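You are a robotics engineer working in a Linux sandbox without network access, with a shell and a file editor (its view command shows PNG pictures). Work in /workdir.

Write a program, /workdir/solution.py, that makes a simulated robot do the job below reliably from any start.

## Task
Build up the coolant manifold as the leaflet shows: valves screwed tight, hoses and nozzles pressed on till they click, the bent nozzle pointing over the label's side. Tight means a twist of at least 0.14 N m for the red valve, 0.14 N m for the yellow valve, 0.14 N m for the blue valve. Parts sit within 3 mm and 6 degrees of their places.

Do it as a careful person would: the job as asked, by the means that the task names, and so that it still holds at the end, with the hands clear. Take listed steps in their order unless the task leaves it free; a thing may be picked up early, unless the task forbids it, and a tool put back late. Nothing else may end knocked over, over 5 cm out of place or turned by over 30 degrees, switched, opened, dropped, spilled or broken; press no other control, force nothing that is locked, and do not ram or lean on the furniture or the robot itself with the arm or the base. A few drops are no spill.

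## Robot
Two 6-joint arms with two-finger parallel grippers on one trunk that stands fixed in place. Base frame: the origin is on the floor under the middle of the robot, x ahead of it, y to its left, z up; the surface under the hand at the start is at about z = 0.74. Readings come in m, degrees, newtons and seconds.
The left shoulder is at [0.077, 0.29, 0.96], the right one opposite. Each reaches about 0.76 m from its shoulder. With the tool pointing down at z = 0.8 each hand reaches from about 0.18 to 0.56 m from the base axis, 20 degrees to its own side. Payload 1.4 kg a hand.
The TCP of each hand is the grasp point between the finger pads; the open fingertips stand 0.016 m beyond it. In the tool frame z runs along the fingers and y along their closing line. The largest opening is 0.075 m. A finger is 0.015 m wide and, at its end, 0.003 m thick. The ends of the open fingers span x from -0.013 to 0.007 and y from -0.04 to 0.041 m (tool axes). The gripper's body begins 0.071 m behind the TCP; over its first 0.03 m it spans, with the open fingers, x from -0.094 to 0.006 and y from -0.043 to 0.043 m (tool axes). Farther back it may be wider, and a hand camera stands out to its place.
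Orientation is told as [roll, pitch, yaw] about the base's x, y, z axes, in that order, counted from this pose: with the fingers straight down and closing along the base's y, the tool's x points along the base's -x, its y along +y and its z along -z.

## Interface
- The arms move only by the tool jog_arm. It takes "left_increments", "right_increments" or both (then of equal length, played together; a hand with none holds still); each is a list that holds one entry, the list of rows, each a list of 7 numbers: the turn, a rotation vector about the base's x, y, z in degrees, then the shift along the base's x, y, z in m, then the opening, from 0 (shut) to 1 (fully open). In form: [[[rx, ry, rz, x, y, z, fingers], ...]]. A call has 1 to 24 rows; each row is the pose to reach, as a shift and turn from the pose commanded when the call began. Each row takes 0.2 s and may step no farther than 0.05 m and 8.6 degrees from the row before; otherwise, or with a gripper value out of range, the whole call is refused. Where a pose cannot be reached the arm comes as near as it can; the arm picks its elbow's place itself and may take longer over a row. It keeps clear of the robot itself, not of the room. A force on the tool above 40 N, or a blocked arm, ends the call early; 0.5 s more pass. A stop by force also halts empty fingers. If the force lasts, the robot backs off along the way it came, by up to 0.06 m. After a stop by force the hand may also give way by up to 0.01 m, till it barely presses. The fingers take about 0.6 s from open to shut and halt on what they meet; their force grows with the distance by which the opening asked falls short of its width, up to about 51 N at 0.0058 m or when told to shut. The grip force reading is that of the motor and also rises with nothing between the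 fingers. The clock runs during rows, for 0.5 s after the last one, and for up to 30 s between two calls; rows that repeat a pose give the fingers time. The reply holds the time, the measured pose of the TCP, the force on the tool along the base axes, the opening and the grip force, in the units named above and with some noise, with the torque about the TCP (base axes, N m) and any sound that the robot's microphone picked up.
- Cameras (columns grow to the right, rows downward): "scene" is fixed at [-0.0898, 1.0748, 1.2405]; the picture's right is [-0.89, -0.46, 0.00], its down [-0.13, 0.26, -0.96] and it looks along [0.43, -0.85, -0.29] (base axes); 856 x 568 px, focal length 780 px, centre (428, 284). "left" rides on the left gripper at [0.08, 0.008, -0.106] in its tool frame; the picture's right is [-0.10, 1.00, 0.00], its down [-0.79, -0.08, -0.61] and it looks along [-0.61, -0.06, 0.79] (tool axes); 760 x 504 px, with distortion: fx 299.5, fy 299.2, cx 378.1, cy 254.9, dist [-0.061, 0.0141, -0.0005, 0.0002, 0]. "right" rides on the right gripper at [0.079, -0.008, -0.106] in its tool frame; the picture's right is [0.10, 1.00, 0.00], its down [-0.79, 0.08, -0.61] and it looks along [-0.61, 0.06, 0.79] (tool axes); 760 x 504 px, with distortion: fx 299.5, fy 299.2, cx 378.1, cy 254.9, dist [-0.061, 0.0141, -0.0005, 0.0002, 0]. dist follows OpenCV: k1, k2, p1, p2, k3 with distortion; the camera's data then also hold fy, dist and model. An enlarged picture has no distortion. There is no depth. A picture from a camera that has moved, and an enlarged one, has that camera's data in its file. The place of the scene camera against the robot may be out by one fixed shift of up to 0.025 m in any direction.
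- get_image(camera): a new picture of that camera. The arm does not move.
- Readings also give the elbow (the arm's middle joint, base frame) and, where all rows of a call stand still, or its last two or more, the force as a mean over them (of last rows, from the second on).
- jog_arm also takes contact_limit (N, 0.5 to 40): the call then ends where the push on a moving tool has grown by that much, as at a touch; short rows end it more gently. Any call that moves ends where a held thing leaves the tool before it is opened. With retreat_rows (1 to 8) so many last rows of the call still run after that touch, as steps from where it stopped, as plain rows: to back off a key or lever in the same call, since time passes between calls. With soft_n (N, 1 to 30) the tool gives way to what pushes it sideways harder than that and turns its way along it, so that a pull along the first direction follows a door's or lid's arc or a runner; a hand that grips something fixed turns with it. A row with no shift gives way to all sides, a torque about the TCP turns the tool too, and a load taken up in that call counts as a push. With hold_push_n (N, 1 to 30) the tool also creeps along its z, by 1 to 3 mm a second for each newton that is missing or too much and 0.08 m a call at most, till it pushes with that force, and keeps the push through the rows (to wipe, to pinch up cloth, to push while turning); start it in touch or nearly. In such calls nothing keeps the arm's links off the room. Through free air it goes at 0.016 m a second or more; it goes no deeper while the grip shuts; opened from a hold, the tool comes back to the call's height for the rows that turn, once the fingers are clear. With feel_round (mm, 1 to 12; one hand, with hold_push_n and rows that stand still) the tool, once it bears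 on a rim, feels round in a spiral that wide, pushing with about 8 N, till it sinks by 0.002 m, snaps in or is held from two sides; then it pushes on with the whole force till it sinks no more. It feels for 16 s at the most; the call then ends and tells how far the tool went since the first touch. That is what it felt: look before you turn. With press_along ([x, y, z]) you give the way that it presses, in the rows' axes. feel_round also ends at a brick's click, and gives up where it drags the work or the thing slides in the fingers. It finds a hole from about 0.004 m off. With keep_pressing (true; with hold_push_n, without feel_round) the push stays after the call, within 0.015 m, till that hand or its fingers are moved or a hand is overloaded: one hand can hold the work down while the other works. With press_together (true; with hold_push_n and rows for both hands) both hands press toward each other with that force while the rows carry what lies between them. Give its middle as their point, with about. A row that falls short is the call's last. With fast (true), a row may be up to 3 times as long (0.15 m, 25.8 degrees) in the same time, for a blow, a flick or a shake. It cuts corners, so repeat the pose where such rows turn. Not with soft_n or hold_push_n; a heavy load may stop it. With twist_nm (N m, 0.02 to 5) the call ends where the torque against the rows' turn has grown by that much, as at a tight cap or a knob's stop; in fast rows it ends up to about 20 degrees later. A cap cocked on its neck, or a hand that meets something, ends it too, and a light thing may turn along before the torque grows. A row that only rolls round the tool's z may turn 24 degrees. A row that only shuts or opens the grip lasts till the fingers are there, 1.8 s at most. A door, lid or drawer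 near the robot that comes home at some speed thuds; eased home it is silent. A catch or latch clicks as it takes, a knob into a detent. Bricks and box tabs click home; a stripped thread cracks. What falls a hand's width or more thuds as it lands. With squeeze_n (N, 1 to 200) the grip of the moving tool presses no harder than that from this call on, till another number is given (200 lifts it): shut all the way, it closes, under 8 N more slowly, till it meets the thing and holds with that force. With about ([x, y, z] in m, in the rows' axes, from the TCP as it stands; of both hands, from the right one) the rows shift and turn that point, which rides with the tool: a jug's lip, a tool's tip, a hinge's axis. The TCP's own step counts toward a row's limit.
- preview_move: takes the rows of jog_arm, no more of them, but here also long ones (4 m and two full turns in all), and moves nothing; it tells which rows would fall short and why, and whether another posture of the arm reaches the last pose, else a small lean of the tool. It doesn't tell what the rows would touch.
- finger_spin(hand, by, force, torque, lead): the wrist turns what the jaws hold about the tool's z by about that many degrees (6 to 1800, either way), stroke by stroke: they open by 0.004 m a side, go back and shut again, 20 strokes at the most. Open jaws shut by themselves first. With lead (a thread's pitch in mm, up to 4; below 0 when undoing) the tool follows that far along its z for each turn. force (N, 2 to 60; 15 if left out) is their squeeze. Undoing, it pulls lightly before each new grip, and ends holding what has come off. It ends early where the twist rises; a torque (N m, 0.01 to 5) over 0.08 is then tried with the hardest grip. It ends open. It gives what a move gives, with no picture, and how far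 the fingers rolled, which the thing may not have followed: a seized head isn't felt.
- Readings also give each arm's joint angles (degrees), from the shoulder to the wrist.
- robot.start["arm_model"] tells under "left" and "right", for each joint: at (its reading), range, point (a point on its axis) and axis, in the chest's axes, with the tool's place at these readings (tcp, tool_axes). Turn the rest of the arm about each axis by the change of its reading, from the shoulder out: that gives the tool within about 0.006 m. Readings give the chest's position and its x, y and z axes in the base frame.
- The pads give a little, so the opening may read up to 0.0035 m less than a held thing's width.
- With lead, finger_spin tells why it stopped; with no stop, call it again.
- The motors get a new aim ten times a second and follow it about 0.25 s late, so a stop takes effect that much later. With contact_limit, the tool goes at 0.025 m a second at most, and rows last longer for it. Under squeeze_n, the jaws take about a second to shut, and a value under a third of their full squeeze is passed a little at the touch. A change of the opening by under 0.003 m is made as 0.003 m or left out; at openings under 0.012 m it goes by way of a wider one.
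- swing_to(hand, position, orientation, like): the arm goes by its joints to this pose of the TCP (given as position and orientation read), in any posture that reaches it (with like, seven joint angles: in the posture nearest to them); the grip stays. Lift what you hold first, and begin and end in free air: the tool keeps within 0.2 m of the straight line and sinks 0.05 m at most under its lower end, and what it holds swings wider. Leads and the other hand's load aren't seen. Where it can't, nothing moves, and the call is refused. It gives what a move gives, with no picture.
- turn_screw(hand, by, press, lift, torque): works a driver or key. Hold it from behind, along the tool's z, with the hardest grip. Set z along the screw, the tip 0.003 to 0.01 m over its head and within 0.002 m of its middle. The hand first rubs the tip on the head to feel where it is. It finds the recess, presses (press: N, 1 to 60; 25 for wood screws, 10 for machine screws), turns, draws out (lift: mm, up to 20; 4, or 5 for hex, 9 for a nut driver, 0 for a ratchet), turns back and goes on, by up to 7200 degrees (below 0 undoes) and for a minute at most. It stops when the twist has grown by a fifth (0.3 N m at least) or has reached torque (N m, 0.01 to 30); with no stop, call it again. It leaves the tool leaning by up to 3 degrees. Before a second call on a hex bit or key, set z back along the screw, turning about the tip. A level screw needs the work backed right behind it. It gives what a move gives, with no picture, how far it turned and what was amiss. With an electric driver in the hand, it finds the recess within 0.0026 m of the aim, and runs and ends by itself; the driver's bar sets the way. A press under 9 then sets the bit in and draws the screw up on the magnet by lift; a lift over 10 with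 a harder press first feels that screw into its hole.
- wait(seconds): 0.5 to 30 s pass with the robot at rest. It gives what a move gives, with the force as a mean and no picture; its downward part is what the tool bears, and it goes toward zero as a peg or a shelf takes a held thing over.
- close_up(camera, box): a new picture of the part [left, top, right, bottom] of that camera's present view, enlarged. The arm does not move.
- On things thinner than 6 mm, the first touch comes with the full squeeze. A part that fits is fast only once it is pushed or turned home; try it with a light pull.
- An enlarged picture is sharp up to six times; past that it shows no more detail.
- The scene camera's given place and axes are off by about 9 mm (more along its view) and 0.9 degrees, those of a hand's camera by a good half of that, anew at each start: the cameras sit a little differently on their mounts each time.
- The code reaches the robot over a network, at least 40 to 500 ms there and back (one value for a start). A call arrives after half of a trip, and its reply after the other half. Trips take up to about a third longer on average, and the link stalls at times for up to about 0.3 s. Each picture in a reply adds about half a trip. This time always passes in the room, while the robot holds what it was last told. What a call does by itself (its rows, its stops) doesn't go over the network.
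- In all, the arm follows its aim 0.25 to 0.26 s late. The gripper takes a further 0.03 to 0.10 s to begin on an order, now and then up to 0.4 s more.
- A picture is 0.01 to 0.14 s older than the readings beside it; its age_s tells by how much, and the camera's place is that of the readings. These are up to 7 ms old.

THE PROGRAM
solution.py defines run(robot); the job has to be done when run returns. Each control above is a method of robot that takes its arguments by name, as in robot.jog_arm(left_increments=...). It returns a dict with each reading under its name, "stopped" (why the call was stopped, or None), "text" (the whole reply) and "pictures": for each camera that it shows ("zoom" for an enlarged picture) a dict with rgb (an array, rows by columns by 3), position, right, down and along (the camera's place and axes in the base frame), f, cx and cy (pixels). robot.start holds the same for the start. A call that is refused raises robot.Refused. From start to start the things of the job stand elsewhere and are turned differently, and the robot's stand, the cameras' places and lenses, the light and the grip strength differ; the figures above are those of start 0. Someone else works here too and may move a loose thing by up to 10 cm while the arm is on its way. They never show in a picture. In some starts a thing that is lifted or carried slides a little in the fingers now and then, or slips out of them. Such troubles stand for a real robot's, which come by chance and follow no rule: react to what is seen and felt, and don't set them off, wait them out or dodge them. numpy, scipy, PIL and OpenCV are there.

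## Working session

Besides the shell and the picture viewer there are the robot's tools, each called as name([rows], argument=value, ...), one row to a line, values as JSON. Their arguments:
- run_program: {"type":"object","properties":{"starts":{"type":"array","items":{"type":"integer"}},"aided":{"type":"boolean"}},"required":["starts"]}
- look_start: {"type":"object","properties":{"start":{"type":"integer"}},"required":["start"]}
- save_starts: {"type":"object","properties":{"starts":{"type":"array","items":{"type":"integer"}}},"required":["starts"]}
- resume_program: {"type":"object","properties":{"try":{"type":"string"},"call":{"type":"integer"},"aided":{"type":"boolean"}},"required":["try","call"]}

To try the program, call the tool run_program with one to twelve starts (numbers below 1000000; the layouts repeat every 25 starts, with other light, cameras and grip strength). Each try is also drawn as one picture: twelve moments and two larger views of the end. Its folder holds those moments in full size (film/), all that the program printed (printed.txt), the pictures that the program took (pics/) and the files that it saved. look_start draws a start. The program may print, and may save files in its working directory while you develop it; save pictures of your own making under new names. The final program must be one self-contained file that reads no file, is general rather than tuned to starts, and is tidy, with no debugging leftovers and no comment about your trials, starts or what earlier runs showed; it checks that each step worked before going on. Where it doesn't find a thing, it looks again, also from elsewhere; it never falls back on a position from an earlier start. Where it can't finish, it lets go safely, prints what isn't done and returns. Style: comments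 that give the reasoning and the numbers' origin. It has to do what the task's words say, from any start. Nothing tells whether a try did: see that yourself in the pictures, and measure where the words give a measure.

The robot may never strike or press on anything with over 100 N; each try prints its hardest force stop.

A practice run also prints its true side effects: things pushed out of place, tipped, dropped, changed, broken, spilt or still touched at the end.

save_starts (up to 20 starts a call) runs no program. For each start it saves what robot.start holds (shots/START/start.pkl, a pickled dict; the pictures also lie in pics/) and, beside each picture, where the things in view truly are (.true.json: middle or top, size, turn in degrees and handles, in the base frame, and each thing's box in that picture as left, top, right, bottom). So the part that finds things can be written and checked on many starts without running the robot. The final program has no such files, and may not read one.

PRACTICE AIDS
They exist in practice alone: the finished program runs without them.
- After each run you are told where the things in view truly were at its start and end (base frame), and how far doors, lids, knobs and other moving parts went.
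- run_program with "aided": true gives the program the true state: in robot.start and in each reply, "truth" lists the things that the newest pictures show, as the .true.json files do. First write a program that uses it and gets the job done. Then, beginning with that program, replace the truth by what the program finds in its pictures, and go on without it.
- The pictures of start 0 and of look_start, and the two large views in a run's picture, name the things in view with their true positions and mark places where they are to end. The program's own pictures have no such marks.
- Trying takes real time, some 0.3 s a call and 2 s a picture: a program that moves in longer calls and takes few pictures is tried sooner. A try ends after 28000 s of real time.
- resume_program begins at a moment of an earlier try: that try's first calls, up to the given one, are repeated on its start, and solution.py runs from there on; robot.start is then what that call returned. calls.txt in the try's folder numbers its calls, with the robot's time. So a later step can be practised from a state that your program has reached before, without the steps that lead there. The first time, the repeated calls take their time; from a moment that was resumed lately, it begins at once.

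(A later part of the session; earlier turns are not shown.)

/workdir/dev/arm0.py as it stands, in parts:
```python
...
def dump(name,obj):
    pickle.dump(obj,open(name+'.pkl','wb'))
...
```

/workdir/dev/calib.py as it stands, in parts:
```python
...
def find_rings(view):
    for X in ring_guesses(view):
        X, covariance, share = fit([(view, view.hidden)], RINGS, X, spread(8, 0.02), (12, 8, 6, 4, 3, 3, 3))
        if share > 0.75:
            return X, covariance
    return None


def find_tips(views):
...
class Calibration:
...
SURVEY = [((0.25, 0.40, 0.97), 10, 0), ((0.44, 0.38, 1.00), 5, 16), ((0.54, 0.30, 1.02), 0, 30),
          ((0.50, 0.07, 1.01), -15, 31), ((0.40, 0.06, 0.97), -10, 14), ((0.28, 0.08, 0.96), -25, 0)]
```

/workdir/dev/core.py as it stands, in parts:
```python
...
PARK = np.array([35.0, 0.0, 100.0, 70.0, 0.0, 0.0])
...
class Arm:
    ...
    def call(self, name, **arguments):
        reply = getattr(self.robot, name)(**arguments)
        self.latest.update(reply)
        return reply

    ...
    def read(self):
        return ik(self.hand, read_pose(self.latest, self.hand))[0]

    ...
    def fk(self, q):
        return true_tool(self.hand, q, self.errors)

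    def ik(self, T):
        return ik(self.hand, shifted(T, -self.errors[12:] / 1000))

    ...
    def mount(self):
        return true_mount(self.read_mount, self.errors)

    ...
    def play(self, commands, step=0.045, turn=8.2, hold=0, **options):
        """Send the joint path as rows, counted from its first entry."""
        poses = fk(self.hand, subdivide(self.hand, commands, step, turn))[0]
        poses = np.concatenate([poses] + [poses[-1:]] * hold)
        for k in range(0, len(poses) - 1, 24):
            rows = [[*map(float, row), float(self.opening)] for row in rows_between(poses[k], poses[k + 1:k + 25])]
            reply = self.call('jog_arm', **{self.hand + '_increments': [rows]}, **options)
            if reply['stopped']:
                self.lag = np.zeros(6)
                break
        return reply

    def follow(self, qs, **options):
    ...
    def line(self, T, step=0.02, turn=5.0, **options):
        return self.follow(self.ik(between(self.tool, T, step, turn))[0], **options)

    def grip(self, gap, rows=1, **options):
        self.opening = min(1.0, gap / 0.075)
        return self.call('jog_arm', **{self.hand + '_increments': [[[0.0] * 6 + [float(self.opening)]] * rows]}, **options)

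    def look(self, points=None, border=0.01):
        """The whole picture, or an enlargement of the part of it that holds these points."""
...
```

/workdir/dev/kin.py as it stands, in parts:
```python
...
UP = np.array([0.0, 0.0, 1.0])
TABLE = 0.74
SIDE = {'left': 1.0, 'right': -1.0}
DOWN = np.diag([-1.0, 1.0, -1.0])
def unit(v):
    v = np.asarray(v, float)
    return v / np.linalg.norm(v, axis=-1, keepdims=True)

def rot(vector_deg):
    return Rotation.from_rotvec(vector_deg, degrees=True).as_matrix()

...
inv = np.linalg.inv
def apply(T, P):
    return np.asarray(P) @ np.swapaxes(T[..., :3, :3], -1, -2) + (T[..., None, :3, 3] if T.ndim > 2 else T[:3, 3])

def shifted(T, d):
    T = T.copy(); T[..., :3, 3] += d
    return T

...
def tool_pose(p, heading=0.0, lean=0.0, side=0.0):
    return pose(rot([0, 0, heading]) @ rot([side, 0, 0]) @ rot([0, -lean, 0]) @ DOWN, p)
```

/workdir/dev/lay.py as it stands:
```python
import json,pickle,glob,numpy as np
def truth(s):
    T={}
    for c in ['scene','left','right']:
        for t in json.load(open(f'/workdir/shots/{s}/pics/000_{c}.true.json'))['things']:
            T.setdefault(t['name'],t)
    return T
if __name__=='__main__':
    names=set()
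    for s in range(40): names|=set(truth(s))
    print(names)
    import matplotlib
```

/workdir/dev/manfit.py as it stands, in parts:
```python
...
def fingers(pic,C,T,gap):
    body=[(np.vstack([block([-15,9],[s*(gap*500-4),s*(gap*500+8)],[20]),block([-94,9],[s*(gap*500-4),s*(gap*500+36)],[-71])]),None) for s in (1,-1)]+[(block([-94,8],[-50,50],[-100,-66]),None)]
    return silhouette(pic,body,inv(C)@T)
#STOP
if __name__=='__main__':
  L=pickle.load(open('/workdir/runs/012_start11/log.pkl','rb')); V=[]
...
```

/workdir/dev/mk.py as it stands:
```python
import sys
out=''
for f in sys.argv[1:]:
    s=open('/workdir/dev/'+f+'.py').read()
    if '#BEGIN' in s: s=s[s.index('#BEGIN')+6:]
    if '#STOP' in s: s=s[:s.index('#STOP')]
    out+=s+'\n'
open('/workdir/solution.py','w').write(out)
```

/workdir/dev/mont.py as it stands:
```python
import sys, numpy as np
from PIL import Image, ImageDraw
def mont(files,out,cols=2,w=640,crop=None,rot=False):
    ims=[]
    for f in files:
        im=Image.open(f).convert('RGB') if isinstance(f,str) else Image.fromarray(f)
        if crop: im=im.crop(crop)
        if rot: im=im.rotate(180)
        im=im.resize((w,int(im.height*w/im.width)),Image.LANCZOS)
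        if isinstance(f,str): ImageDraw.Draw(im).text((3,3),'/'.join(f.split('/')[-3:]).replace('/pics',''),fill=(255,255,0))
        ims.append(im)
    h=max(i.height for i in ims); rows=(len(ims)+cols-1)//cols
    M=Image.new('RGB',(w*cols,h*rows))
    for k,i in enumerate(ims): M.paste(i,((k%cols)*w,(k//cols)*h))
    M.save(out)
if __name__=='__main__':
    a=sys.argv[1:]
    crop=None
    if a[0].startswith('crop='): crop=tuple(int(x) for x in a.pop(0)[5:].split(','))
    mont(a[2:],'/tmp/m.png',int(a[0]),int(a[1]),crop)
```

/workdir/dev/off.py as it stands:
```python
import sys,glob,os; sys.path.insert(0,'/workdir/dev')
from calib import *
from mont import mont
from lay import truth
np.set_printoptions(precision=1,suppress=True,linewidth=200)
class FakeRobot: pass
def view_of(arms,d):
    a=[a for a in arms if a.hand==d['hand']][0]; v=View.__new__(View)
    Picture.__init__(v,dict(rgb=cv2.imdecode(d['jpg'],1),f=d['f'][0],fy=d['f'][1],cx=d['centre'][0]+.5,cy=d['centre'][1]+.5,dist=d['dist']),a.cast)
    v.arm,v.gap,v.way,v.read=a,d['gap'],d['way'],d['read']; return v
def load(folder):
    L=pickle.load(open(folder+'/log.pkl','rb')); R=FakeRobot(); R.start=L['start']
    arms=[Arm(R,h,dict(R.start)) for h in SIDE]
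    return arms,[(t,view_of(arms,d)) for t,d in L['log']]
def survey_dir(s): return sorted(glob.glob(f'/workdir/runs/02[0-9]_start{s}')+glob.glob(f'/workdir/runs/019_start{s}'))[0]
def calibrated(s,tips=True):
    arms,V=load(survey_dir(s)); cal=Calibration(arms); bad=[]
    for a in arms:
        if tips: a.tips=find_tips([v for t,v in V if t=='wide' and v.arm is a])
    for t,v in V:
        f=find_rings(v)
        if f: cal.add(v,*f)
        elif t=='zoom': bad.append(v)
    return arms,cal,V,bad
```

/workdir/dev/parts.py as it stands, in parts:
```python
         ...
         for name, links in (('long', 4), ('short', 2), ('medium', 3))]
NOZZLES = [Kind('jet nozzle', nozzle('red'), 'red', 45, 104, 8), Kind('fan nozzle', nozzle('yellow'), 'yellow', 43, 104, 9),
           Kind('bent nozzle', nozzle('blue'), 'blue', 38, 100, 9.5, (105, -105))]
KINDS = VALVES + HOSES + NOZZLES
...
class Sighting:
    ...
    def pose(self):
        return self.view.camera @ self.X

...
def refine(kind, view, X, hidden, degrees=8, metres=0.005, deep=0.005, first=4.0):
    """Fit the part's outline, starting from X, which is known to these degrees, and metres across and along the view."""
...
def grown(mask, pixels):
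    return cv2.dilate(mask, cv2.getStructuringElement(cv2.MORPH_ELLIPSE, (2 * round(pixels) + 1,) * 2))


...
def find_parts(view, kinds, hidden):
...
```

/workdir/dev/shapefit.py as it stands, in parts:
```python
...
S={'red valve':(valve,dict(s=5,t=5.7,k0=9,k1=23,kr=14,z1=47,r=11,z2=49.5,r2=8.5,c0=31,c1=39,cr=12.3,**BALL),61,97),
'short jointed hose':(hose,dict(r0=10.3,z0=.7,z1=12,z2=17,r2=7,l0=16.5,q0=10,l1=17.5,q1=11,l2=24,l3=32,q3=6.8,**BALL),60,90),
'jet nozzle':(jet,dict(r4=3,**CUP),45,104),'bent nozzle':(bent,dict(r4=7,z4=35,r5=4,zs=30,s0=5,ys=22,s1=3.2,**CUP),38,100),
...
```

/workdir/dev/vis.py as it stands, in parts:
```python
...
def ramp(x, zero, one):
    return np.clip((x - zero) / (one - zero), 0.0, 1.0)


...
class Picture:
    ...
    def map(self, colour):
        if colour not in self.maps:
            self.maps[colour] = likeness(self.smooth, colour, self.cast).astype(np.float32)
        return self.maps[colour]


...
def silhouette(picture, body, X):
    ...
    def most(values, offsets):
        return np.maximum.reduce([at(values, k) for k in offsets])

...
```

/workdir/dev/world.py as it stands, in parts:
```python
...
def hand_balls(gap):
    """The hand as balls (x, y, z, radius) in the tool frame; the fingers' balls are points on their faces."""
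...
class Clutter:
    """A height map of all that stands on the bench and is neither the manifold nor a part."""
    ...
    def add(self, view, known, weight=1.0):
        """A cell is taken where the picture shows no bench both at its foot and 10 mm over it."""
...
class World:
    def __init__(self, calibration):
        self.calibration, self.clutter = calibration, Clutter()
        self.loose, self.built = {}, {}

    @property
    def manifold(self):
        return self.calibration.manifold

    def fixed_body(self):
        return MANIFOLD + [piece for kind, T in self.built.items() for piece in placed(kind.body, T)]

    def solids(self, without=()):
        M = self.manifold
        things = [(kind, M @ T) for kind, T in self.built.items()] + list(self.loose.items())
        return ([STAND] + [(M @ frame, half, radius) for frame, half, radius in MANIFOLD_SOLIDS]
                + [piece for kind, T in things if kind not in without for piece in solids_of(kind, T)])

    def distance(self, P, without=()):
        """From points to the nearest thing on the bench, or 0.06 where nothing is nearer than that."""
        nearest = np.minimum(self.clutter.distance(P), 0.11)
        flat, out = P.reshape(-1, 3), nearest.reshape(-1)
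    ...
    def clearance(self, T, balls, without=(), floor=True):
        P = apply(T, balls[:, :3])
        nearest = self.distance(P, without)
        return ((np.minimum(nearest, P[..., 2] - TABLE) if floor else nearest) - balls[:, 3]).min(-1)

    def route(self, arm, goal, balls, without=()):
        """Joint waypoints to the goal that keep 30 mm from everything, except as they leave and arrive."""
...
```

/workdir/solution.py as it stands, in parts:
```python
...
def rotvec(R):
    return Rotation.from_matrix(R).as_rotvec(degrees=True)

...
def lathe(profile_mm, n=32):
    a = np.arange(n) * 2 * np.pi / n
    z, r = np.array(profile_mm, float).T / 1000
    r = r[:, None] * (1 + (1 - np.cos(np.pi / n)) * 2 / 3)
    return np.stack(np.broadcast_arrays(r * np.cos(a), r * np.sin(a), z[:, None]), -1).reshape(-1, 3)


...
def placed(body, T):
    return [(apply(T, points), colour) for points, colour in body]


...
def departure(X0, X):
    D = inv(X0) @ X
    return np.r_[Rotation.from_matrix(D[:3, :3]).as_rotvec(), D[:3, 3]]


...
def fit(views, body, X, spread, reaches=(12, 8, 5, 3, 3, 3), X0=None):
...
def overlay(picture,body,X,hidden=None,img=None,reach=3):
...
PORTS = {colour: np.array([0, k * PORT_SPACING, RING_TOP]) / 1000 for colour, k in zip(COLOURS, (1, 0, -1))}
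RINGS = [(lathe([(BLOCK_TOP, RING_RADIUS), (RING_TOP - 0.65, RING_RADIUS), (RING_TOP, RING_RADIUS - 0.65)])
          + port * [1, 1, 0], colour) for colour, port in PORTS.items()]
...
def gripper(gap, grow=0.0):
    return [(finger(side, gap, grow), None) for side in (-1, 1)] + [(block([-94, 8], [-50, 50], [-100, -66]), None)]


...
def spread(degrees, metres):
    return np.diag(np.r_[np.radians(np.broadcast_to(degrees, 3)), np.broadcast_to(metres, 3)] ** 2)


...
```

```bash
cd /workdir/dev; cat > plan.py <<'E'
from world import *
#BEGIN
PAD = -0.003
TIP_CORNERS = np.array([[x, side, 0.016] for x in (-0.011, 0.006) for side in (-1, 1)])
HOLDS = {'valve': (36, 17), 'hose': (20.5, 36.5, 8, 52.5, 68.5), 'nozzle': (8.5,)}


def grid(*ranges):
    return [axis.ravel().astype(float) for axis in np.meshgrid(*ranges, indexing='ij')]


def about_z(degrees):
    return pose(rot(np.multiply.outer(degrees, UP)))


def width_of(kind, height):
    return 0.0278 if kind.family == 'valve' and height < 0.034 else 0.0248 if kind.family == 'valve' else 0.022


def balls_of(kind, H):
    """A part at H in the tool frame, as balls along its axis."""
    z = np.linspace(0.009, kind.length - 0.007, 6)
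    radius = np.interp(z / kind.length, [0, 0.6, 1], [0.014 if kind.family == 'valve' else 0.011, 0.012, 0.016 if kind.name == 'fan nozzle' else 0.008])
    return np.c_[apply(H, np.outer(z, UP)), radius]


def padded(balls, extra=0.006):
    """The body of the hand and the camera get a wider berth than the fingers, whose place is better known."""
    return balls + np.outer(ramp(-balls[:, 2], 0.0, 0.09) * extra, [0, 0, 0, 1])


class Grasps:
    """Ways to take a part at pose T: the fingers close across its axis, which crosses the middle of their pads."""

    def __init__(self, kind, T, floor=TABLE):
        down = -T[2, :3]
        heights = [h / 1000 for h in HOLDS[kind.family] if h < kind.length * 1000 - 15]
        if abs(down[2]) < 0.7:
            tilt, flip, lean, height = grid(np.arange(-24, 25, 6), (0, 1), np.arange(45, 156, 5), heights)
            heading, lean = np.degrees(np.arctan2(down[1], down[0])) + tilt + 180 * flip, lean * (1 - 2 * flip)
        else:
            heading, lean, height = grid(np.arange(0, 360, 10), np.arange(-20, 71, 5), heights)
        R = rot(np.outer(heading, UP)) @ rot(np.outer(lean, [0, -1, 0])) @ DOWN
        width = np.array([width_of(kind, h) for h in height])
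        corners = TIP_CORNERS * np.c_[np.ones_like(width), width / 2 + 0.008, np.ones_like(width)][:, None] - [PAD, 0, 0]
        up = R.swapaxes(1, 2) @ T[2, :3]
        lowest = T[2, 3] + height * T[2, 2] + np.einsum('nij,nj->ni', corners, up).min(1) - floor
        depth = np.maximum(0.004, (0.0012 - lowest) / np.maximum(-up[:, 2], 0.05))
        G = pose(R, np.outer(height, UP) - np.einsum('nij,nj->ni', R, np.c_[np.full_like(depth, PAD), 0 * depth, depth]))
        keep = depth < 0.0135
        if not kind.round:
            keep &= ~self.pinches(kind, G)
        self.kind, self.T = kind, T
        self.G, self.lean, self.height, self.depth, self.width = G[keep], lean[keep], height[keep], depth[keep], width[keep]

    @staticmethod
    def pinches(kind, G):
        """Whether a finger would meet the blade or the spout before it meets the socket."""
        points = ([[x, s * y, z] for x in (-3, 3) for s in (-1, 1) for y, z in ((11.5, 32), (13.5, 36), (16, 40), (15.6, 43))]
                  if kind.colour == 'yellow' else [[-x, y, z] for x in (12, 17, 21.7) for y in (-4, 4) for z in (26, 33)])
        P = apply(inv(G), np.array(points) / 1000) * 1000
        covered = (P[..., 2] < 17) & (P[..., 0] < 7) & (P[..., 0] > -12 - (16 - P[..., 2]) * 83 / 87)
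        return (covered & (np.abs(P[..., 1]) > 11)).any(1)

    def rate(self, world, arm):
        """A cost for each grasp by this arm (infinite where it won't do), and the gap to come in with."""
        tool = self.T @ self.G
        q, margin = arm.ik(np.stack([tool, shifted(tool, 0.045 * UP)]))
        margin = margin.min(0)
        cost, gap = np.full(len(tool), np.inf), self.width + 0.014
        for width in set(self.width):
            pick = np.nonzero((self.width == width) & (margin > 2))[0]
            for play, penalty in ((0.014, 0.0), (0.008, 4.0)):
                balls = padded(hand_balls(width + play))
                room = np.minimum(world.clearance(tool[pick], balls, [self.kind], floor=False),
                                  world.clearance(shifted(tool[pick], 0.02 * UP), balls, [self.kind], floor=False))
                low = (apply(tool[pick], balls[:, :3])[..., 2] - balls[:, 3] - TABLE).min(-1)
                value = np.where((room > 0.0005) & (low > -0.001), penalty + 15 * ramp(room, 0.007, 0.0) ** 2, np.inf)
                better = value < cost[pick]
                cost[pick[better]], gap[pick[better]] = value[better], width + play
        cost += 12 * ramp(margin, 14, 2) ** 2 + 0.012 * np.degrees(np.arcsin(tool[:, 2, 1] * (abs(self.T[2, 2]) < 0.7))) ** 2
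        return cost + 6 * ramp(self.depth, 0.009, 0.0135) ** 2, gap
E
cat > job.py <<'E'
from plan import *
from scipy.optimize import linear_sum_assignment
#BEGIN
from scipy.optimize import linear_sum_assignment
RING_POINTS = np.vstack([points for points, _ in RINGS])


class Trouble(Exception):
    """A step did not work; the part is looked for again and the step begun anew."""


class Job:
    def __init__(self, robot):
        self.latest = dict(robot.start)
        self.arms = [Arm(robot, hand, self.latest) for hand in SIDE]
        self.calibration = Calibration(self.arms)
        self.world = World(self.calibration)
        self.held = {}

    # ---------------------------------------------------------------- moving
    def balls(self, arm):
        balls = padded(hand_balls(arm.gap))
        return np.vstack([balls] + [balls_of(kind, H) for kind, H in self.held.items()])

    def park(self, arm):
        home = PARK * [SIDE[arm.hand], 1, 1, 1, 1, 1]
        if np.abs(arm.q - home).max() > 12:
            arm.follow(self.world.route(arm, home, self.balls(arm)) if self.calibration.place is not None else [home])

    def travel(self, arm, q, hold=2):
        for other in self.arms:
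            if other is not arm:
                self.park(other)
        for _ in range(3):
            reply = arm.follow(self.world.route(arm, q, self.balls(arm)), hold=hold)
            if not reply['stopped']:
                return
            note('travel stopped', reply['stopped'])
        raise Trouble('the arm was stopped on its way: %s' % reply['stopped'])

    # ---------------------------------------------------------------- looking round
    def calibrate(self, arm):
        """Five enlarged pictures of the rings, from postures as unlike each other as can be."""
        rng, n = np.random.default_rng(0), 4000
        R = (rot(np.outer(rng.uniform(-80, 80, n), UP)) @ rot(np.outer(rng.uniform(-35, 35, n), [1, 0, 0]))
             @ rot(np.outer(rng.uniform(-10, 60, n), [0, -1, 0])) @ DOWN)
        camera = self.world.manifold[:3, 3] + 0.035 * UP - (R @ unit([-0.25, 0, 1])) * rng.uniform(0.24, 0.34, (n, 1))
        T = pose(R, camera - R @ arm.mount[:3, 3])
        q, margin = arm.ik(T)
        q = q[(margin > 12) & (q[:, 2] > 45) & (T[:, 2, 3] > 0.93) & (camera[:, 2] > 0.92) & (T[:, 0, 3] > 0.27)]
        used = [sighting[0] for sighting in self.calibration.sightings[arm]] + [arm.q]
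        for _ in range(5):
            used.append(q[np.linalg.norm(q[:, None] - np.array(used), axis=2).min(1).argmax()])
        for q in sorted(used[-5:], key=lambda q: q[5]):
            arm.follow([q], hold=3)
            view = arm.look(apply(self.world.manifold, RING_POINTS), 0.03 if len(self.calibration.sightings[arm]) < 3 else 0.015)
            rings = find_rings(view)
            if rings:
                self.calibration.add(view, *rings)

    def survey(self):
        views = []
        for arm in self.arms:
            self.park(self.arms[arm is self.arms[0]])
            side, own = SIDE[arm.hand], []
            for p, heading, lean in SURVEY:
                arm.follow([ik(arm.hand, tool_pose(np.multiply(p, [1, side, 1]), heading * side, lean))[0]], hold=3)
                own.append(arm.look())
                rings = find_rings(own[-1])
                if rings:
                    self.calibration.add(own[-1], *rings)
            arm.tips = find_tips(own)
            if self.calibration.place is None:
                raise Trouble('the manifold was not found')
            self.calibrate(arm)
            views += own
        self.take_stock(views)

    def fixed_mask(self, view, pixels=2):
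        return grown(silhouette(view, self.world.fixed_body(), inv(view.camera) @ self.world.manifold), pixels)

    def take_stock(self, views):
        """Group the sightings by place, give each kind of part the place that fits it best, and map all else."""
        kinds = [kind for kind in KINDS if kind not in self.world.built]
        places = []
        for view in views:
            for seen in find_parts(view, kinds, view.hidden | self.fixed_mask(view)):
                if seen.cover > 0.4 and seen.edges > 0.4:
                    near = [place for place in places if place[0].kind.colour == seen.kind.colour
                            and np.linalg.norm((place[0].middle - seen.middle)[:2]) < 0.03]
                    near[0].append(seen) if near else places.append([seen])
        worth = np.array([[sum(seen.worth * (1 if seen.kind is kind else 0.3 * (seen.kind.colour == kind.colour)) for seen in place)
                           for place in places] for kind in kinds]).reshape(len(kinds), -1)
        self.world.loose = {}
        for i, j in zip(*linear_sum_assignment(-np.sqrt(worth))):
            if worth[i, j] > 0:
                best = max(places[j], key=lambda seen: seen.worth * (1 + 3 * (seen.kind is kinds[i])))
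                self.world.loose[kinds[i]] = best.pose @ pose(p=best.kind.middle - kinds[i].middle)
        for view in views:
            known = self.fixed_mask(view, 0)
            for kind, T in self.world.loose.items():
                known |= silhouette(view, kind.body, inv(view.camera) @ T)
            self.world.clutter.add(view, grown(known, 3) | grown(view.hidden, 3))
E
python3 - <<'E'
import re
s=open('/workdir/dev/parts.py').read()
s=s.replace("""    @property
    def middle(self):
        return apply(self.pose, self.kind.middle)
""","""    @property
    def middle(self):
        return apply(self.pose, self.kind.middle)

    @property
    def worth(self):
        \"\"\"How much to trust it: a well-matched part seen whole and from near counts most.\"\"\"
        return (self.cover * self.edges * self.visible) ** 2 * (0.3 / np.linalg.norm(self.X[:3, 3])) ** 2
""")
open('/workdir/dev/parts.py','w').write(s)
E
cat > /tmp/t1.py <<'E'
exec(open('/workdir/dev/off.py').read())
from job import *
import job
job.note=print
NAMES={k:(k.name.replace(' hose',' jointed hose')) for k in KINDS}
def make(s):
    arms,cal,V,bad=calibrated(s); J=Job.__new__(Job); J.arms=arms; J.calibration=cal; J.world=World(cal); J.held={}
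    J.take_stock([v for t,v in V if t=='wide']); return J
if __name__=='__main__':
  for s in map(int,sys.argv[1:]):
    J=make(s); tr=truth(s); print('layout',s,J.calibration.place)
    for k in KINDS:
        if k not in J.world.loose: print('  MISSING',k.name); continue
        T=J.world.loose[k]; c=apply(T,k.middle); t=tr.get(NAMES[k]); e=(c-t['centre'])*1000 if t else None
        t0=time.time(); g=Grasps(k,T); out=[]
        for a in J.arms:
            cost,gap=g.rate(J.world,a); ok=np.isfinite(cost)
            out.append((int(ok.sum()),round(float(cost.min()),1) if len(cost) else None, (g.lean[ok&(g.lean>0)].min(initial=999), g.lean[ok&(g.lean<0)].max(initial=-999))))
        print('  %-13s'%k.name,e,'tilt %.0f'%np.degrees(np.arccos(T[2,2])),len(g.G),str(out).replace('np.float64',''),'%.1fs'%(time.time()-t0))
E
cd /tmp; (python3 t1.py 0 1 2 3 > o1.txt 2>&1 &  python3 t1.py 5 6 7 8 > o2.txt 2>&1; wait); cat o1.txt o2.txt
```

```text
layout 0 [453.5  72.8  -0.6]
  red valve     [-23.6   7.    0.3] tilt 96 574 [(317, 0.0, ((60.0), (-50.0))), (0, inf, ((999.0), (-999.0)))] 0.3s
  yellow valve  [-26.1   1.4  -0.4] tilt 99 534 [(134, 0.0, ((65.0), (-60.0))), (0, inf, ((999.0), (-999.0)))] 0.2s
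  blue valve    [-27.   -0.3  -1.1] tilt 96 452 [(72, 0.0, ((999.0), (-55.0))), (0, inf, ((999.0), (-999.0)))] 0.1s
  long hose     [-177.8  284.2  -47.2] tilt 92 946 [(143, 0.0, ((85.0), (-999.0))), (353, 0.0, ((70.0), (-45.0)))] 0.9s
  short hose    [-31.    3.   -0.1] tilt 90 522 [(0, inf, ((999.0), (-999.0))), (221, 0.0, ((50.0), (-45.0)))] 0.3s
  medium hose   [ 133.4 -278.4   41.3] tilt 2 2736 [(0, inf, ((999.0), (-999.0))), (656, 0.0, ((5.0), (-5.0)))] 0.9s
  jet nozzle    [-28.1   1.    0.3] tilt 104 228 [(29, 3.3, ((100.0), (-95.0))), (17, 0.0, ((125.0), (-999.0)))] 0.1s
  fan nozzle    [-29.    3.1  -1.3] tilt 104 167 [(1, 17.2, ((105.0), (-999.0))), (38, 0.0, ((999.0), (-110.0)))] 0.1s
  bent nozzle   [-21.7   7.9   0.1] tilt 103 180 [(4, 0.9, ((999.0), (-55.0))), (35, 3.1, ((90.0), (-75.0)))] 0.1s
layout 1 [517.7 -78.   -0. ]
  red valve     [-11.4   2.2  -2.1] tilt 97 362 [(89, 0.0, ((999.0), (-50.0))), (319, 0.0, ((55.0), (-50.0)))] 0.4s
  yellow valve  [-12.2  -2.2  -1.1] tilt 99 458 [(9, 9.1, ((90.0), (-90.0))), (2, 8.5, ((125.0), (-999.0)))] 0.1s
  blue valve    [-12.    2.2  -2. ] tilt 94 352 [(162, 0.0, ((60.0), (-45.0))), (72, 0.0, ((999.0), (-45.0)))] 0.3s
  long hose     [ 33.   -6.  -47.8] tilt 86 619 [(0, inf, ((999.0), (-999.0))), (27, 0.0, ((110.0), (-999.0)))] 0.1s
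  short hose    [-11.1   1.7  -3.5] tilt 82 462 [(0, inf, ((999.0), (-999.0))), (61, 0.0, ((80.0), (-999.0)))] 0.1s
  medium hose   [-13.9   3.    0.4] tilt 90 816 [(0, inf, ((999.0), (-999.0))), (84, 0.0, ((999.0), (-45.0)))] 0.1s
  jet nozzle    [-12.2   0.   -0.6] tilt 106 202 [(50, 0.5, ((80.0), (-60.0))), (79, 0.0, ((80.0), (-999.0)))] 0.1s
  fan nozzle    [-11.3   2.5  -1. ] tilt 103 161 [(0, inf, ((999.0), (-999.0))), (76, 0.0, ((999.0), (-55.0)))] 0.1s
  bent nozzle   [-8.2  1.6 -0.2] tilt 99 136 [(0, inf, ((999.0), (-999.0))), (0, inf, ((999.0), (-999.0)))] 0.0s
layout 2 [525.9  23.4   0.1]
  red valve     [-3.   5.2 -0.3] tilt 97 530 [(187, 0.0, ((55.0), (-999.0))), (12, 9.4, ((90.0), (-85.0)))] 0.2s
  yellow valve  [-4.1  1.7 -1.1] tilt 99 470 [(148, 0.0, ((60.0), (-55.0))), (0, inf, ((999.0), (-999.0)))] 0.1s
  blue valve    [-3.6  2.9 -0.6] tilt 100 518 [(256, 0.0, ((60.0), (-50.0))), (74, 0.0, ((999.0), (-50.0)))] 0.4s
  long hose     [ 42.4   0.3 -47.5] tilt 87 694 [(0, inf, ((999.0), (-999.0))), (17, 0.2, ((120.0), (-999.0)))] 0.0s
  short hose    [-2.9  5.9  0.3] tilt 89 558 [(1, 11.0, ((135.0), (-999.0))), (308, 0.0, ((55.0), (-85.0)))] 0.2s
  medium hose   [-6.5  2.7  0.3] tilt 90 770 [(0, inf, ((999.0), (-999.0))), (1, 16.4, ((999.0), (-65.0)))] 0.0s
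  jet nozzle    [-3.2  4.9 -0.2] tilt 104 200 [(22, 0.0, ((999.0), (-60.0))), (135, 0.0, ((60.0), (-60.0)))] 0.1s
  fan nozzle    [-0.2  4.2 -1.1] tilt 105 186 [(0, inf, ((999.0), (-999.0))), (59, 0.0, ((999.0), (-65.0)))] 0.1s
  bent nozzle   [-6.3  6.6  0.8] tilt 100 179 [(69, 0.0, ((999.0), (-55.0))), (12, 0.1, ((999.0), (-55.0)))] 0.1s
layout 3 [472.8  70.9   0.1]
  red valve     [-7.8  1.6 -1.1] tilt 96 452 [(149, 0.0, ((999.0), (-50.0))), (33, 4.5, ((75.0), (-75.0)))] 0.2s
  yellow valve  [-5.5 -0.5 -0.6] tilt 97 500 [(242, 0.0, ((55.0), (-50.0))), (0, inf, ((999.0), (-999.0)))] 0.2s
  blue valve    [-7.2 -1.8 -1.7] tilt 93 368 [(82, 0.0, ((999.0), (-45.0))), (0, inf, ((999.0), (-999.0)))] 0.1s
  long hose     [-6.5  3.3 -1.4] tilt 1 3420 [(0, inf, ((999.0), (-999.0))), (516, 0.0, ((15.0), (-5.0)))] 0.6s
  short hose    [-6.2  0.4  0.9] tilt 90 688 [(0, inf, ((999.0), (-999.0))), (341, 0.0, ((70.0), (-65.0)))] 0.3s
  medium hose   [-7.6 -0.4 -0. ] tilt 91 728 [(132, 0.0, ((999.0), (-45.0))), (392, 0.0, ((55.0), (-45.0)))] 0.6s
  jet nozzle    [-8.3 -0.4 -0.2] tilt 102 170 [(0, inf, ((999.0), (-999.0))), (9, 3.2, ((999.0), (-70.0)))] 0.0s
  fan nozzle    [-6.7 -0.3 -1.2] tilt 106 191 [(24, 0.0, ((999.0), (-60.0))), (9, 1.0, ((999.0), (-60.0)))] 0.0s
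  bent nozzle   [-3.3 -3.9  2.2] tilt 98 216 [(148, 0.0, ((75.0), (-75.0))), (63, 0.0, ((90.0), (-999.0)))] 0.2s
layout 5 [484.5 -84.3  -0.1]
  red valve     [ 5.  -4.7 -1.8] tilt 97 390 [(126, 0.0, ((85.0), (-999.0))), (257, 0.0, ((70.0), (-60.0)))] 0.3s
  yellow valve  [ 6.1 -2.3 -0.7] tilt 97 486 [(192, 0.0, ((999.0), (-50.0))), (72, 0.6, ((90.0), (-90.0)))] 0.3s
  blue valve    [ 5.  -3.4 -2.1] tilt 95 342 [(68, 0.0, ((999.0), (-50.0))), (141, 0.0, ((65.0), (-125.0)))] 0.2s
  long hose     [ 2.5 -4.7 -1.8] tilt 1 3420 [(0, inf, ((999.0), (-999.0))), (414, 0.0, ((20.0), (-10.0)))] 0.7s
  short hose    [ 3.  -4.3 -0.2] tilt 91 524 [(0, inf, ((999.0), (-999.0))), (168, 0.0, ((999.0), (-45.0)))] 0.2s
  medium hose   [ 3.  -2.1 -0.8] tilt 91 600 [(0, inf, ((999.0), (-999.0))), (68, 0.0, ((100.0), (-999.0)))] 0.1s
  jet nozzle    [ 1.4 -1.5 -0.3] tilt 106 226 [(0, inf, ((999.0), (-999.0))), (49, 0.0, ((90.0), (-999.0)))] 0.1s
  fan nozzle    [-2.3 -5.6 -0.2] tilt 104 215 [(0, inf, ((999.0), (-999.0))), (0, inf, ((999.0), (-999.0)))] 0.0s
  bent nozzle   [ 6.4 -3.5 -0.5] tilt 101 135 [(0, inf, ((999.0), (-999.0))), (14, 6.0, ((85.0), (-85.0)))] 0.0s
layout 6 [469.5  23.7   0.4]
  red valve     [-12.7   2.   -1.6] tilt 93 378 [(100, 0.0, ((999.0), (-50.0))), (0, inf, ((999.0), (-999.0)))] 0.1s
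  yellow valve  [-10.4   4.1  -2. ] tilt 98 374 [(217, 0.0, ((70.0), (-65.0))), (127, 0.0, ((80.0), (-999.0)))] 0.3s
  blue valve    [-12.3   2.1  -1.1] tilt 97 460 [(330, 0.0, ((55.0), (-75.0))), (0, inf, ((999.0), (-999.0)))] 0.3s
  long hose     [-9.5  7.3 -2.3] tilt 1 3420 [(7, 1.3, ((65.0), (-999.0))), (1085, 0.0, ((5.0), (-5.0)))] 1.7s
  short hose    [-8.3  4.3 -0.1] tilt 90 538 [(0, inf, ((999.0), (-999.0))), (131, 0.0, ((999.0), (-45.0)))] 0.2s
  medium hose   [-9.4  3.2 -0.9] tilt 89 545 [(26, 1.6, ((105.0), (-999.0))), (235, 0.0, ((55.0), (-999.0)))] 0.2s
  jet nozzle    [-9.8  3.3 -0.4] tilt 102 162 [(0, inf, ((999.0), (-999.0))), (0, inf, ((999.0), (-999.0)))] 0.0s
  fan nozzle    [-9.1  4.7 -1.5] tilt 104 161 [(0, inf, ((999.0), (-999.0))), (0, inf, ((999.0), (-999.0)))] 0.0s
  bent nozzle   [-11.   -2.    0.4] tilt 99 156 [(24, 0.0, ((110.0), (-999.0))), (7, 5.6, ((110.0), (-999.0)))] 0.1s
layout 7 [475.1 -29.3   0.1]
  red valve     [-6.5 -1.2 -0.6] tilt 100 518 [(106, 0.0, ((100.0), (-999.0))), (0, inf, ((999.0), (-999.0)))] 0.1s
  yellow valve  [-4.5  2.6 -3. ] tilt 93 255 [(129, 0.0, ((50.0), (-45.0))), (59, 0.0, ((999.0), (-45.0)))] 0.2s
  blue valve    [-4.8 -1.4 -0.8] tilt 97 472 [(19, 10.7, ((90.0), (-999.0))), (10, 15.3, ((100.0), (-75.0)))] 0.2s
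  long hose     [-3.4  1.6 -1.2] tilt 0 3420 [(0, inf, ((999.0), (-999.0))), (457, 0.0, ((20.0), (-15.0)))] 0.5s
  short hose    [-6.2  1.6  0.8] tilt 91 688 [(159, 0.0, ((999.0), (-45.0))), (408, 0.0, ((60.0), (-45.0)))] 0.6s
  medium hose   [-2.5  2.1  1. ] tilt 90 914 [(0, inf, ((999.0), (-999.0))), (289, 0.0, ((999.0), (-45.0)))] 0.2s
  jet nozzle    [-5.1  3.  -1.6] tilt 106 153 [(18, 2.4, ((105.0), (-105.0))), (4, 3.4, ((140.0), (-999.0)))] 0.1s
  fan nozzle    [-3.7  1.6  0.4] tilt 104 237 [(7, 11.9, ((999.0), (-110.0))), (91, 0.0, ((85.0), (-999.0)))] 0.1s
  bent nozzle   [-3.7 -4.1  0. ] tilt 101 157 [(0, inf, ((999.0), (-999.0))), (64, 0.0, ((75.0), (-999.0)))] 0.1s
layout 8 [484.7 -28.6   0.1]
  red valve     [ 3.7  2.  -1.6] tilt 99 420 [(67, 0.0, ((105.0), (-999.0))), (0, inf, ((999.0), (-999.0)))] 0.1s
  yellow valve  [ 5.   4.8 -0.5] tilt 93 486 [(34, 0.0, ((999.0), (-50.0))), (44, 0.0, ((999.0), (-50.0)))] 0.1s
  blue valve    [ 4.7 -0.9 -0.1] tilt 98 554 [(41, 9.1, ((55.0), (-60.0))), (0, inf, ((999.0), (-999.0)))] 0.2s
  long hose     [ 4.4  3.6 -2.2] tilt 1 3420 [(0, inf, ((999.0), (-999.0))), (720, 0.0, ((5.0), (-5.0)))] 0.9s
  short hose    [4.  2.1 0.5] tilt 90 634 [(0, inf, ((999.0), (-999.0))), (40, 5.3, ((90.0), (-85.0)))] 0.1s
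  medium hose   [5.7 3.3 0.5] tilt 90 816 [(0, inf, ((999.0), (-999.0))), (230, 0.0, ((75.0), (-999.0)))] 0.2s
  jet nozzle    [ 4.5  1.7 -1. ] tilt 105 164 [(59, 0.0, ((65.0), (-60.0))), (60, 0.0, ((80.0), (-999.0)))] 0.1s
  fan nozzle    [3.4 0.1 0.1] tilt 104 231 [(0, inf, ((999.0), (-999.0))), (30, 1.4, ((100.0), (-100.0)))] 0.1s
  bent nozzle   [7.6 2.7 0.4] tilt 102 185 [(2, 8.7, ((999.0), (-55.0))), (93, 0.0, ((70.0), (-55.0)))] 0.1s
```

```bash
cd /workdir/dev; python3 - <<'E'
s=open('plan.py').read()
s=s.replace("""    def __init__(self, kind, T, floor=TABLE):
        down = -T[2, :3]
""","""    def __init__(self, kind, T):
        down = -T[2, :3]
        foot = apply(T, kind.points)[:, 2].min()
        floor = self.floor = TABLE if foot > TABLE + 0.005 else 0.3 * TABLE + 0.7 * foot
""").replace("balls[:, 3] - TABLE).min(-1)","balls[:, 3] - self.floor).min(-1)")
s+='''

def seat_of(kind, world):
    """Where the part belongs, in the manifold's frame."""
    column = column_of(kind)
    below = column[:column.index(kind)]
    if not below:
        return pose(p=PORTS[kind.colour] - THREAD * UP)
    return world.built[below[-1]] @ pose(p=(below[-1].length - SOCKET) * UP)


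def fitting(world, arm, kind, G, seat):
    """The cost of the best way for this arm to bring a part held by G (several) onto its seat, and the part's turn then."""
    turns = np.arange(0, 360, 10.0) if kind.round else np.array([0.0, 180.0] if kind.colour == 'yellow' else [0.0])
    tool = (seat @ about_z(turns))[None] @ G[:, None]
    q, margin = arm.ik(np.stack([tool, shifted(tool, 0.04 * UP)]))
    margin = margin.min(0)
    lever = np.linalg.norm((fk(arm.hand, q[0])[2] - seat[:3, 3])[..., :2], axis=-1)
    cost = np.where(margin > 3, 12 * ramp(margin, 18, 3) ** 2 + 60 * lever + 0.02 * np.abs(q[0, ..., 5]), np.inf)
    ok = np.isfinite(cost)
    room = world.clearance(tool[ok], padded(hand_balls(0.036)), [kind] + column_of(kind))
    cost[ok] += np.where(room > 0.002, 15 * ramp(room, 0.015, 0.002) ** 2, np.inf)
    return cost.min(1), turns[cost.argmin(1)]
'''
s=s.replace("def grid(","""THREAD, SOCKET = 0.009, 0.0115
COLUMNS = [list(column) for column in zip(VALVES, HOSES, NOZZLES)]


def column_of(kind):
    return next(column for column in COLUMNS if kind in column)


def grid(""",1)
open('plan.py','w').write(s)
s=open('core.py').read()
s=s.replace("""    def grip(self, gap""","""    def settle(self, T, tolerance=0.0008, tries=4):
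        \"\"\"Go to T, and on till the readings agree: the joints' friction leaves each move a little off.\"\"\"
        for _ in range(tries):
            off = departure(self.tool, T)
            if np.linalg.norm(off[3:]) + 0.02 * np.linalg.norm(off[:3]) < tolerance:
                break
            if self.line(T, hold=1)['stopped']:
                return False
        return True

    def grip(self, gap""")
open('core.py','w').write(s)
E
cat > hands.py <<'E'
from job import *
#BEGIN
class Hands(Job):
    def sight(self, arm, kind, T, border=0.012):
        """Measure a loose part in an enlarged picture of where it should be."""
        view = arm.look(apply(T, kind.points), border)
        hidden = view.hidden | self.fixed_mask(view)
        seen = refine(kind, view, inv(view.camera) @ T, hidden, degrees=6, metres=0.004, deep=0.003, first=5)
        show('sight', view, [(kind.body, seen.X)], hidden)
        note('sight', kind.name, seen.good, np.round([seen.cover, seen.edges, seen.visible], 2), np.round(1000 * (seen.middle - apply(T, kind.middle)), 1))
        return seen

    def pick(self, arm, kind, choose):
        """Take the part by the grasp that choose(T) gives for it; returns its pose in the tool's frame."""
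        T = self.world.loose[kind]
        G, gap, width = choose(T)
        arm.opening = min(1.0, (gap + 0.02) / 0.075)
        over = shifted(T @ G, 0.045 * UP)
        self.travel(arm, arm.ik(over)[0], hold=3)
        for attempt in range(3):
            seen = self.sight(arm, kind, T)
            if not seen.good:
                raise Trouble('the %s is not where it was' % kind.name)
            T = self.world.loose[kind] = seen.pose
            G, gap, width = choose(T, arm.tool)
            over = shifted(T @ G, 0.03 * UP)
            off = departure(arm.tool, shifted(T @ G, 0.045 * UP))
            if np.linalg.norm(off[3:]) < 0.018 and np.linalg.norm(off[:3]) < 0.2:
                break
            arm.line(shifted(T @ G, 0.045 * UP), hold=3)
        arm.opening = gap / 0.075
        arm.settle(shifted(T @ G, 0.024 * UP), 0.001, 3)
        note('over', np.round(1000 * departure(shifted(T @ G, 0.024 * UP), arm.tool), 1))
        reply = arm.line(T @ G, step=0.008, hold=1)
        note('down', np.round(1000 * departure(T @ G, arm.tool), 1), reply['stopped'], arm.force)
        arm.settle(T @ G, 0.0012, 2)
        note('down', np.round(1000 * departure(T @ G, arm.tool), 1), arm.force)
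        H = inv(arm.tool) @ T
        arm.grip(0.0, rows=3)
        note('shut', arm.gap, width, self.latest[arm.hand + '_gripper_force'], arm.force)
        self.held = {kind: H}
        del self.world.loose[kind]
        arm.line(shifted(arm.tool, 0.06 * UP), step=0.012, hold=2)
        note('lifted', arm.gap, self.latest['stopped'])
        return self.feel(arm, kind, arm.look(apply(arm.tool @ H, kind.points), 0.008))

    def feel(self, arm, kind, view, degrees=5, metres=0.003):
        """Measure how the part sits in the fingers. They hold its axis in the plane midway between them."""
        H = self.held[kind]
        axis = unit(H[:3, 2] * [1, 0, 1])
        H = pose(Rotation.align_vectors([axis], [H[:3, 2]])[0].as_matrix() @ H[:3, :3], H[:3, 3] * [1, 0, 1])
        across = H[1, :3]
        free = np.eye(3) - np.outer(across, across)
        prior = np.zeros((6, 6))
        prior[:3, :3] = np.radians(degrees) ** 2 * np.outer(across, across) + np.radians(1.0) ** 2 * free
        prior[2, 2] = np.radians(0.01 if kind.round else 6) ** 2
        prior[3:, 3:] = metres ** 2 * free + 0.0007 ** 2 * np.outer(across, across)
        X = inv(arm.mount) @ H
        per_mm = view.f[0] / apply(X, kind.middle)[2] / 1000
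        reaches = [max(3, round(mm * per_mm)) for mm in (4, 3, 2, 1.2, 0.7, 0.4, 0)]
        hidden = self.behind_fingers(view, kind, H)
        X, covariance, share = fit([(view, hidden)], kind.body, X, prior, reaches)
        show('held', view, [(kind.body, X)], hidden)
        note('held', kind.name, round(share, 2), np.round(1000 * departure(H, arm.mount @ X), 1), np.round(1000 * np.sqrt(np.diag(covariance)), 1))
        self.held[kind] = arm.mount @ X
        return share

    @staticmethod
    def behind_fingers(view, kind, H):
        return silhouette(view, gripper(view.gap, 0.5), inv(view.arm.mount))

    def aim(self, arm, kind, seat):
        """One enlarged picture of the held part and of what it goes onto; returns the manifold's pose as this arm sees it."""
        M = self.world.manifold
        target = apply(M @ seat, lathe([(-25, 16), (10, 16)], 8))
        view = arm.look(np.vstack([target, apply(arm.tool @ self.held[kind], kind.points)]), 0.008)
        self.feel(arm, kind, view, 3, 0.002)
        hidden = grown(view.hidden | silhouette(view, kind.body, inv(arm.mount) @ self.held[kind]), 3)
        centre = pose(p=seat[:3, 3])
        X = inv(view.camera) @ M @ centre
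        per_mm = view.f[0] / X[2, 3] / 1000
        body = placed(self.world.fixed_body(), inv(centre))
        X1, covariance, share = fit([(view, hidden)], body, X, spread(0.8, 0.002), [max(3, round(mm * per_mm)) for mm in (4, 3, 2, 1.2, 0.7, 0.4, 0)])
        show('aim', view, [(body, X1)], hidden)
        note('aim', round(share, 2), np.round(1000 * departure(X, X1), 1), np.round(1000 * np.sqrt(np.diag(covariance)), 1))
        return view.camera @ X1 @ inv(centre)

    def plan_direct(self, kind, arms, T, near=None):
        grasps, seat, best = Grasps(kind, T), self.world.manifold @ seat_of(kind, self.world), None
        for arm in arms:
            cost, gap = grasps.rate(self.world, arm)
            cost[np.abs(grasps.height - HOLDS[kind.family][0] / 1000) > 1e-6] = np.inf
            cost += 0.2 * np.abs(grasps.lean)
            if near is not None:
                cost += 0.15 * np.linalg.norm(rotvec((T @ grasps.G)[:, :3, :3] @ near[:3, :3].T), axis=1)
            order = [i for i in np.argsort(cost)[:30] if np.isfinite(cost[i])]
            if order:
                total = cost[order] + fitting(self.world, arm, kind, grasps.G[order], seat)[0]
                i = order[total.argmin()]
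                if best is None or total.min() < best[0]:
                    best = total.min(), arm, grasps.G[i], gap[i], grasps.width[i], grasps.lean[i]
        return best
E
cat > dbg.py <<'E'
#BEGIN
import os, sys, io, traceback
np.set_printoptions(precision=2, suppress=True, linewidth=200)
OUT = open('out.txt', 'w'); STATE = dict(n=0, t=0.0, pics=0)
def note(*a):
    print('[%d %.0fs]' % (STATE['n'], STATE['t']), *a, file=OUT); OUT.flush()
def show(tag, view, items, hidden=None):
    img = view.rgb.astype('u1').copy()
    if hidden is not None:
        img[cv2.morphologyEx(hidden, cv2.MORPH_GRADIENT, np.ones((2, 2), 'u1')) > 0] = (255, 255, 255)
    for body, X in items: overlay(view, body, X, hidden, img)
    cv2.putText(img, '%d %s' % (STATE['n'], tag), (8, 24), 0, 0.8, (255, 255, 0), 2)
    cv2.imwrite('v%03d_%s.jpg' % (STATE['n'], tag), img[..., ::-1])
    pickle.dump(dict(hand=view.arm.hand, gap=view.gap, way=view.way, read=view.read, jpg=cv2.imencode('.jpg', view.rgb.astype('u1'), [cv2.IMWRITE_JPEG_QUALITY, 97])[1], f=view.f, centre=view.centre, dist=view.dist,
                     items=[X for _, X in items], errors=view.arm.errors), open('d%03d_%s.pkl' % (STATE['n'], tag), 'wb'))
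class Rec:
    def __init__(s, robot): s.robot, s.start, s.Refused = robot, robot.start, robot.Refused; s.log = open('replies.txt', 'w')
    def __getattr__(s, name):
        f = getattr(s.robot, name)
        def g(**k):
            r = f(**k)
            if name != 'preview_move': STATE['n'] += 1
            STATE['t'] = r.get('time', STATE['t'])
            print('###', STATE['n'], name, {a: b for a, b in k.items() if 'increments' not in a}, '\n', r.get('text'), file=s.log); s.log.flush()
            return r
        return g
class P(pickle.Pickler):
    def persistent_id(s, o):
        if isinstance(o, Kind): return ('kind', KINDS.index(o))
        if isinstance(o, Rec): return ('robot', 0)
        if isinstance(o, np.ndarray) and o.ndim == 3 and o.size > 500000 and o.shape[2] != 4: return ('none', 0)
def checkpoint(job, name, **extra):
    with open('ck_%s.pkl' % name, 'wb') as f:
        P(f).dump(dict(state=dict(STATE), job=job.__dict__, **extra))
    note('checkpoint', name)
def restore(cls, robot, path):
    class U(pickle.Unpickler):
        def persistent_load(s, i): return KINDS[i[1]] if i[0] == 'kind' else robot if i[0] == 'robot' else None
        def find_class(s, m, n): return globals()[n] if n in globals() and not m.startswith(('numpy', 'builtins')) else super().find_class(m, n)
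    d = U(open(path, 'rb')).load(); STATE.update(d.pop('state'))
    job = cls.__new__(cls); job.__dict__.update(d.pop('job'))
    job.world.clutter.distances = None; job.world.clutter.grid = Clutter().grid
    return job, d
import types
_m = types.ModuleType('devsol'); sys.modules['devsol'] = _m
for _n, _c in list(globals().items()):
    if isinstance(_c, type) and _c.__module__ == __name__: _c.__module__ = 'devsol'; setattr(_m, _n, _c)
E
cat > x1.py <<'E'
def run(robot):
    try: go(Rec(robot))
    except Exception: note(traceback.format_exc())
def go(robot):
    J=Hands(robot); J.survey(); checkpoint(J,'survey')
    plans=[(J.plan_direct(k,J.arms,J.world.loose[k]),k) for k in VALVES]
    for p,k in plans: note(k.name,p and (p[0],p[1].hand,p[5]))
    p,kind=min([x for x in plans if x[0]],key=lambda x:x[0][0]); arm=p[1]
    J.pick(arm,kind,lambda T,near=None: J.plan_direct(kind,[arm],T,near)[2:5])
    checkpoint(J,'picked',kind=kind,hand=arm.hand)
    seat=seat_of(kind,J.world)
    c,turn=fitting(J.world,arm,kind,inv(J.held[kind])[None],J.world.manifold@seat); note('fitting',c,turn)
    seat=seat@about_z(turn[0])
    J.travel(arm,arm.ik(shifted(J.world.manifold@seat@inv(J.held[kind]),0.04*UP))[0],hold=1)
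    M=J.world.manifold
    for h in (0.022,0.014,0.013):
        arm.settle(shifted(M@seat@inv(J.held[kind]),h*UP)); arm.call('wait',seconds=0.5)
        M=J.aim(arm,kind,seat)
        note('part in seat frame',1000*departure(M@seat,arm.tool@J.held[kind]))
    checkpoint(J,'over',kind=kind,hand=arm.hand,M=M,seat=seat)
E
cat > b.sh <<'E'
#!/bin/bash
python3 /workdir/dev/mk.py kin vis shapes core calib parts world plan job hands dbg "$@" && python3 -m py_compile /workdir/solution.py && echo built
E
chmod +x b.sh; ./b.sh x1
cat > /tmp/t2.py <<'E'
exec(open('/tmp/t1.py').read().split("if __name__")[0])
from hands import *
for s in map(int,sys.argv[1:]):
    J=make(s); J.__class__=Hands
    for k in VALVES:
        t0=time.time(); p=J.plan_direct(k,J.arms,J.world.loose[k]); print(s,k.name,p and (p[0],p[1].hand,p[3:]),time.time()-t0)
E
cd /tmp; python3 t2.py 2 3 6 7
```

```text
built
2 red valve (np.float64(26.157210286597472), 'left', (np.float64(0.0388), np.float64(0.0248), np.float64(65.0))) 0.24269652366638184
2 yellow valve (np.float64(30.47087751477573), 'left', (np.float64(0.0388), np.float64(0.0248), np.float64(-55.0))) 0.166792631149292
2 blue valve (np.float64(22.71043332203034), 'right', (np.float64(0.0388), np.float64(0.0248), np.float64(-55.0))) 0.3862016201019287
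3 red valve (np.float64(21.254378889585652), 'left', (np.float64(0.0388), np.float64(0.0248), np.float64(-50.0))) 0.2386927604675293
3 yellow valve (np.float64(21.461097660514596), 'left', (np.float64(0.0388), np.float64(0.0248), np.float64(55.0))) 0.21426010131835938
3 blue valve (np.float64(20.22610713721509), 'left', (np.float64(0.0388), np.float64(0.0248), np.float64(-45.0))) 0.09905123710632324
6 red valve (np.float64(23.63790754008192), 'left', (np.float64(0.0388), np.float64(0.0248), np.float64(-55.0))) 0.1493372917175293
6 yellow valve (np.float64(39.61021315693574), 'left', (np.float64(0.0388), np.float64(0.0248), np.float64(-70.0))) 0.4070570468902588
6 blue valve (np.float64(30.228999876899667), 'left', (np.float64(0.0388), np.float64(0.0248), np.float64(65.0))) 0.3357064723968506
7 red valve (np.float64(inf), 'left', (np.float64(0.0388), np.float64(0.0248), np.float64(110.0))) 0.12202978134155273
7 yellow valve (np.float64(32.15138836087857), 'left', (np.float64(0.032799999999999996), np.float64(0.0248), np.float64(50.0))) 0.3711283206939697
7 blue valve (np.float64(inf), 'left', (np.float64(0.032799999999999996), np.float64(0.0248), np.float64(95.0))) 0.19476008415222168
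```

```bash
cd /workdir/dev; sed -i 's/cost += 0.2 \* np.abs(grasps.lean)/cost += 0.2 * np.abs(grasps.lean) + 25 * (grasps.lean < 0)/' hands.py; ./b.sh x1
```

```text
built
```

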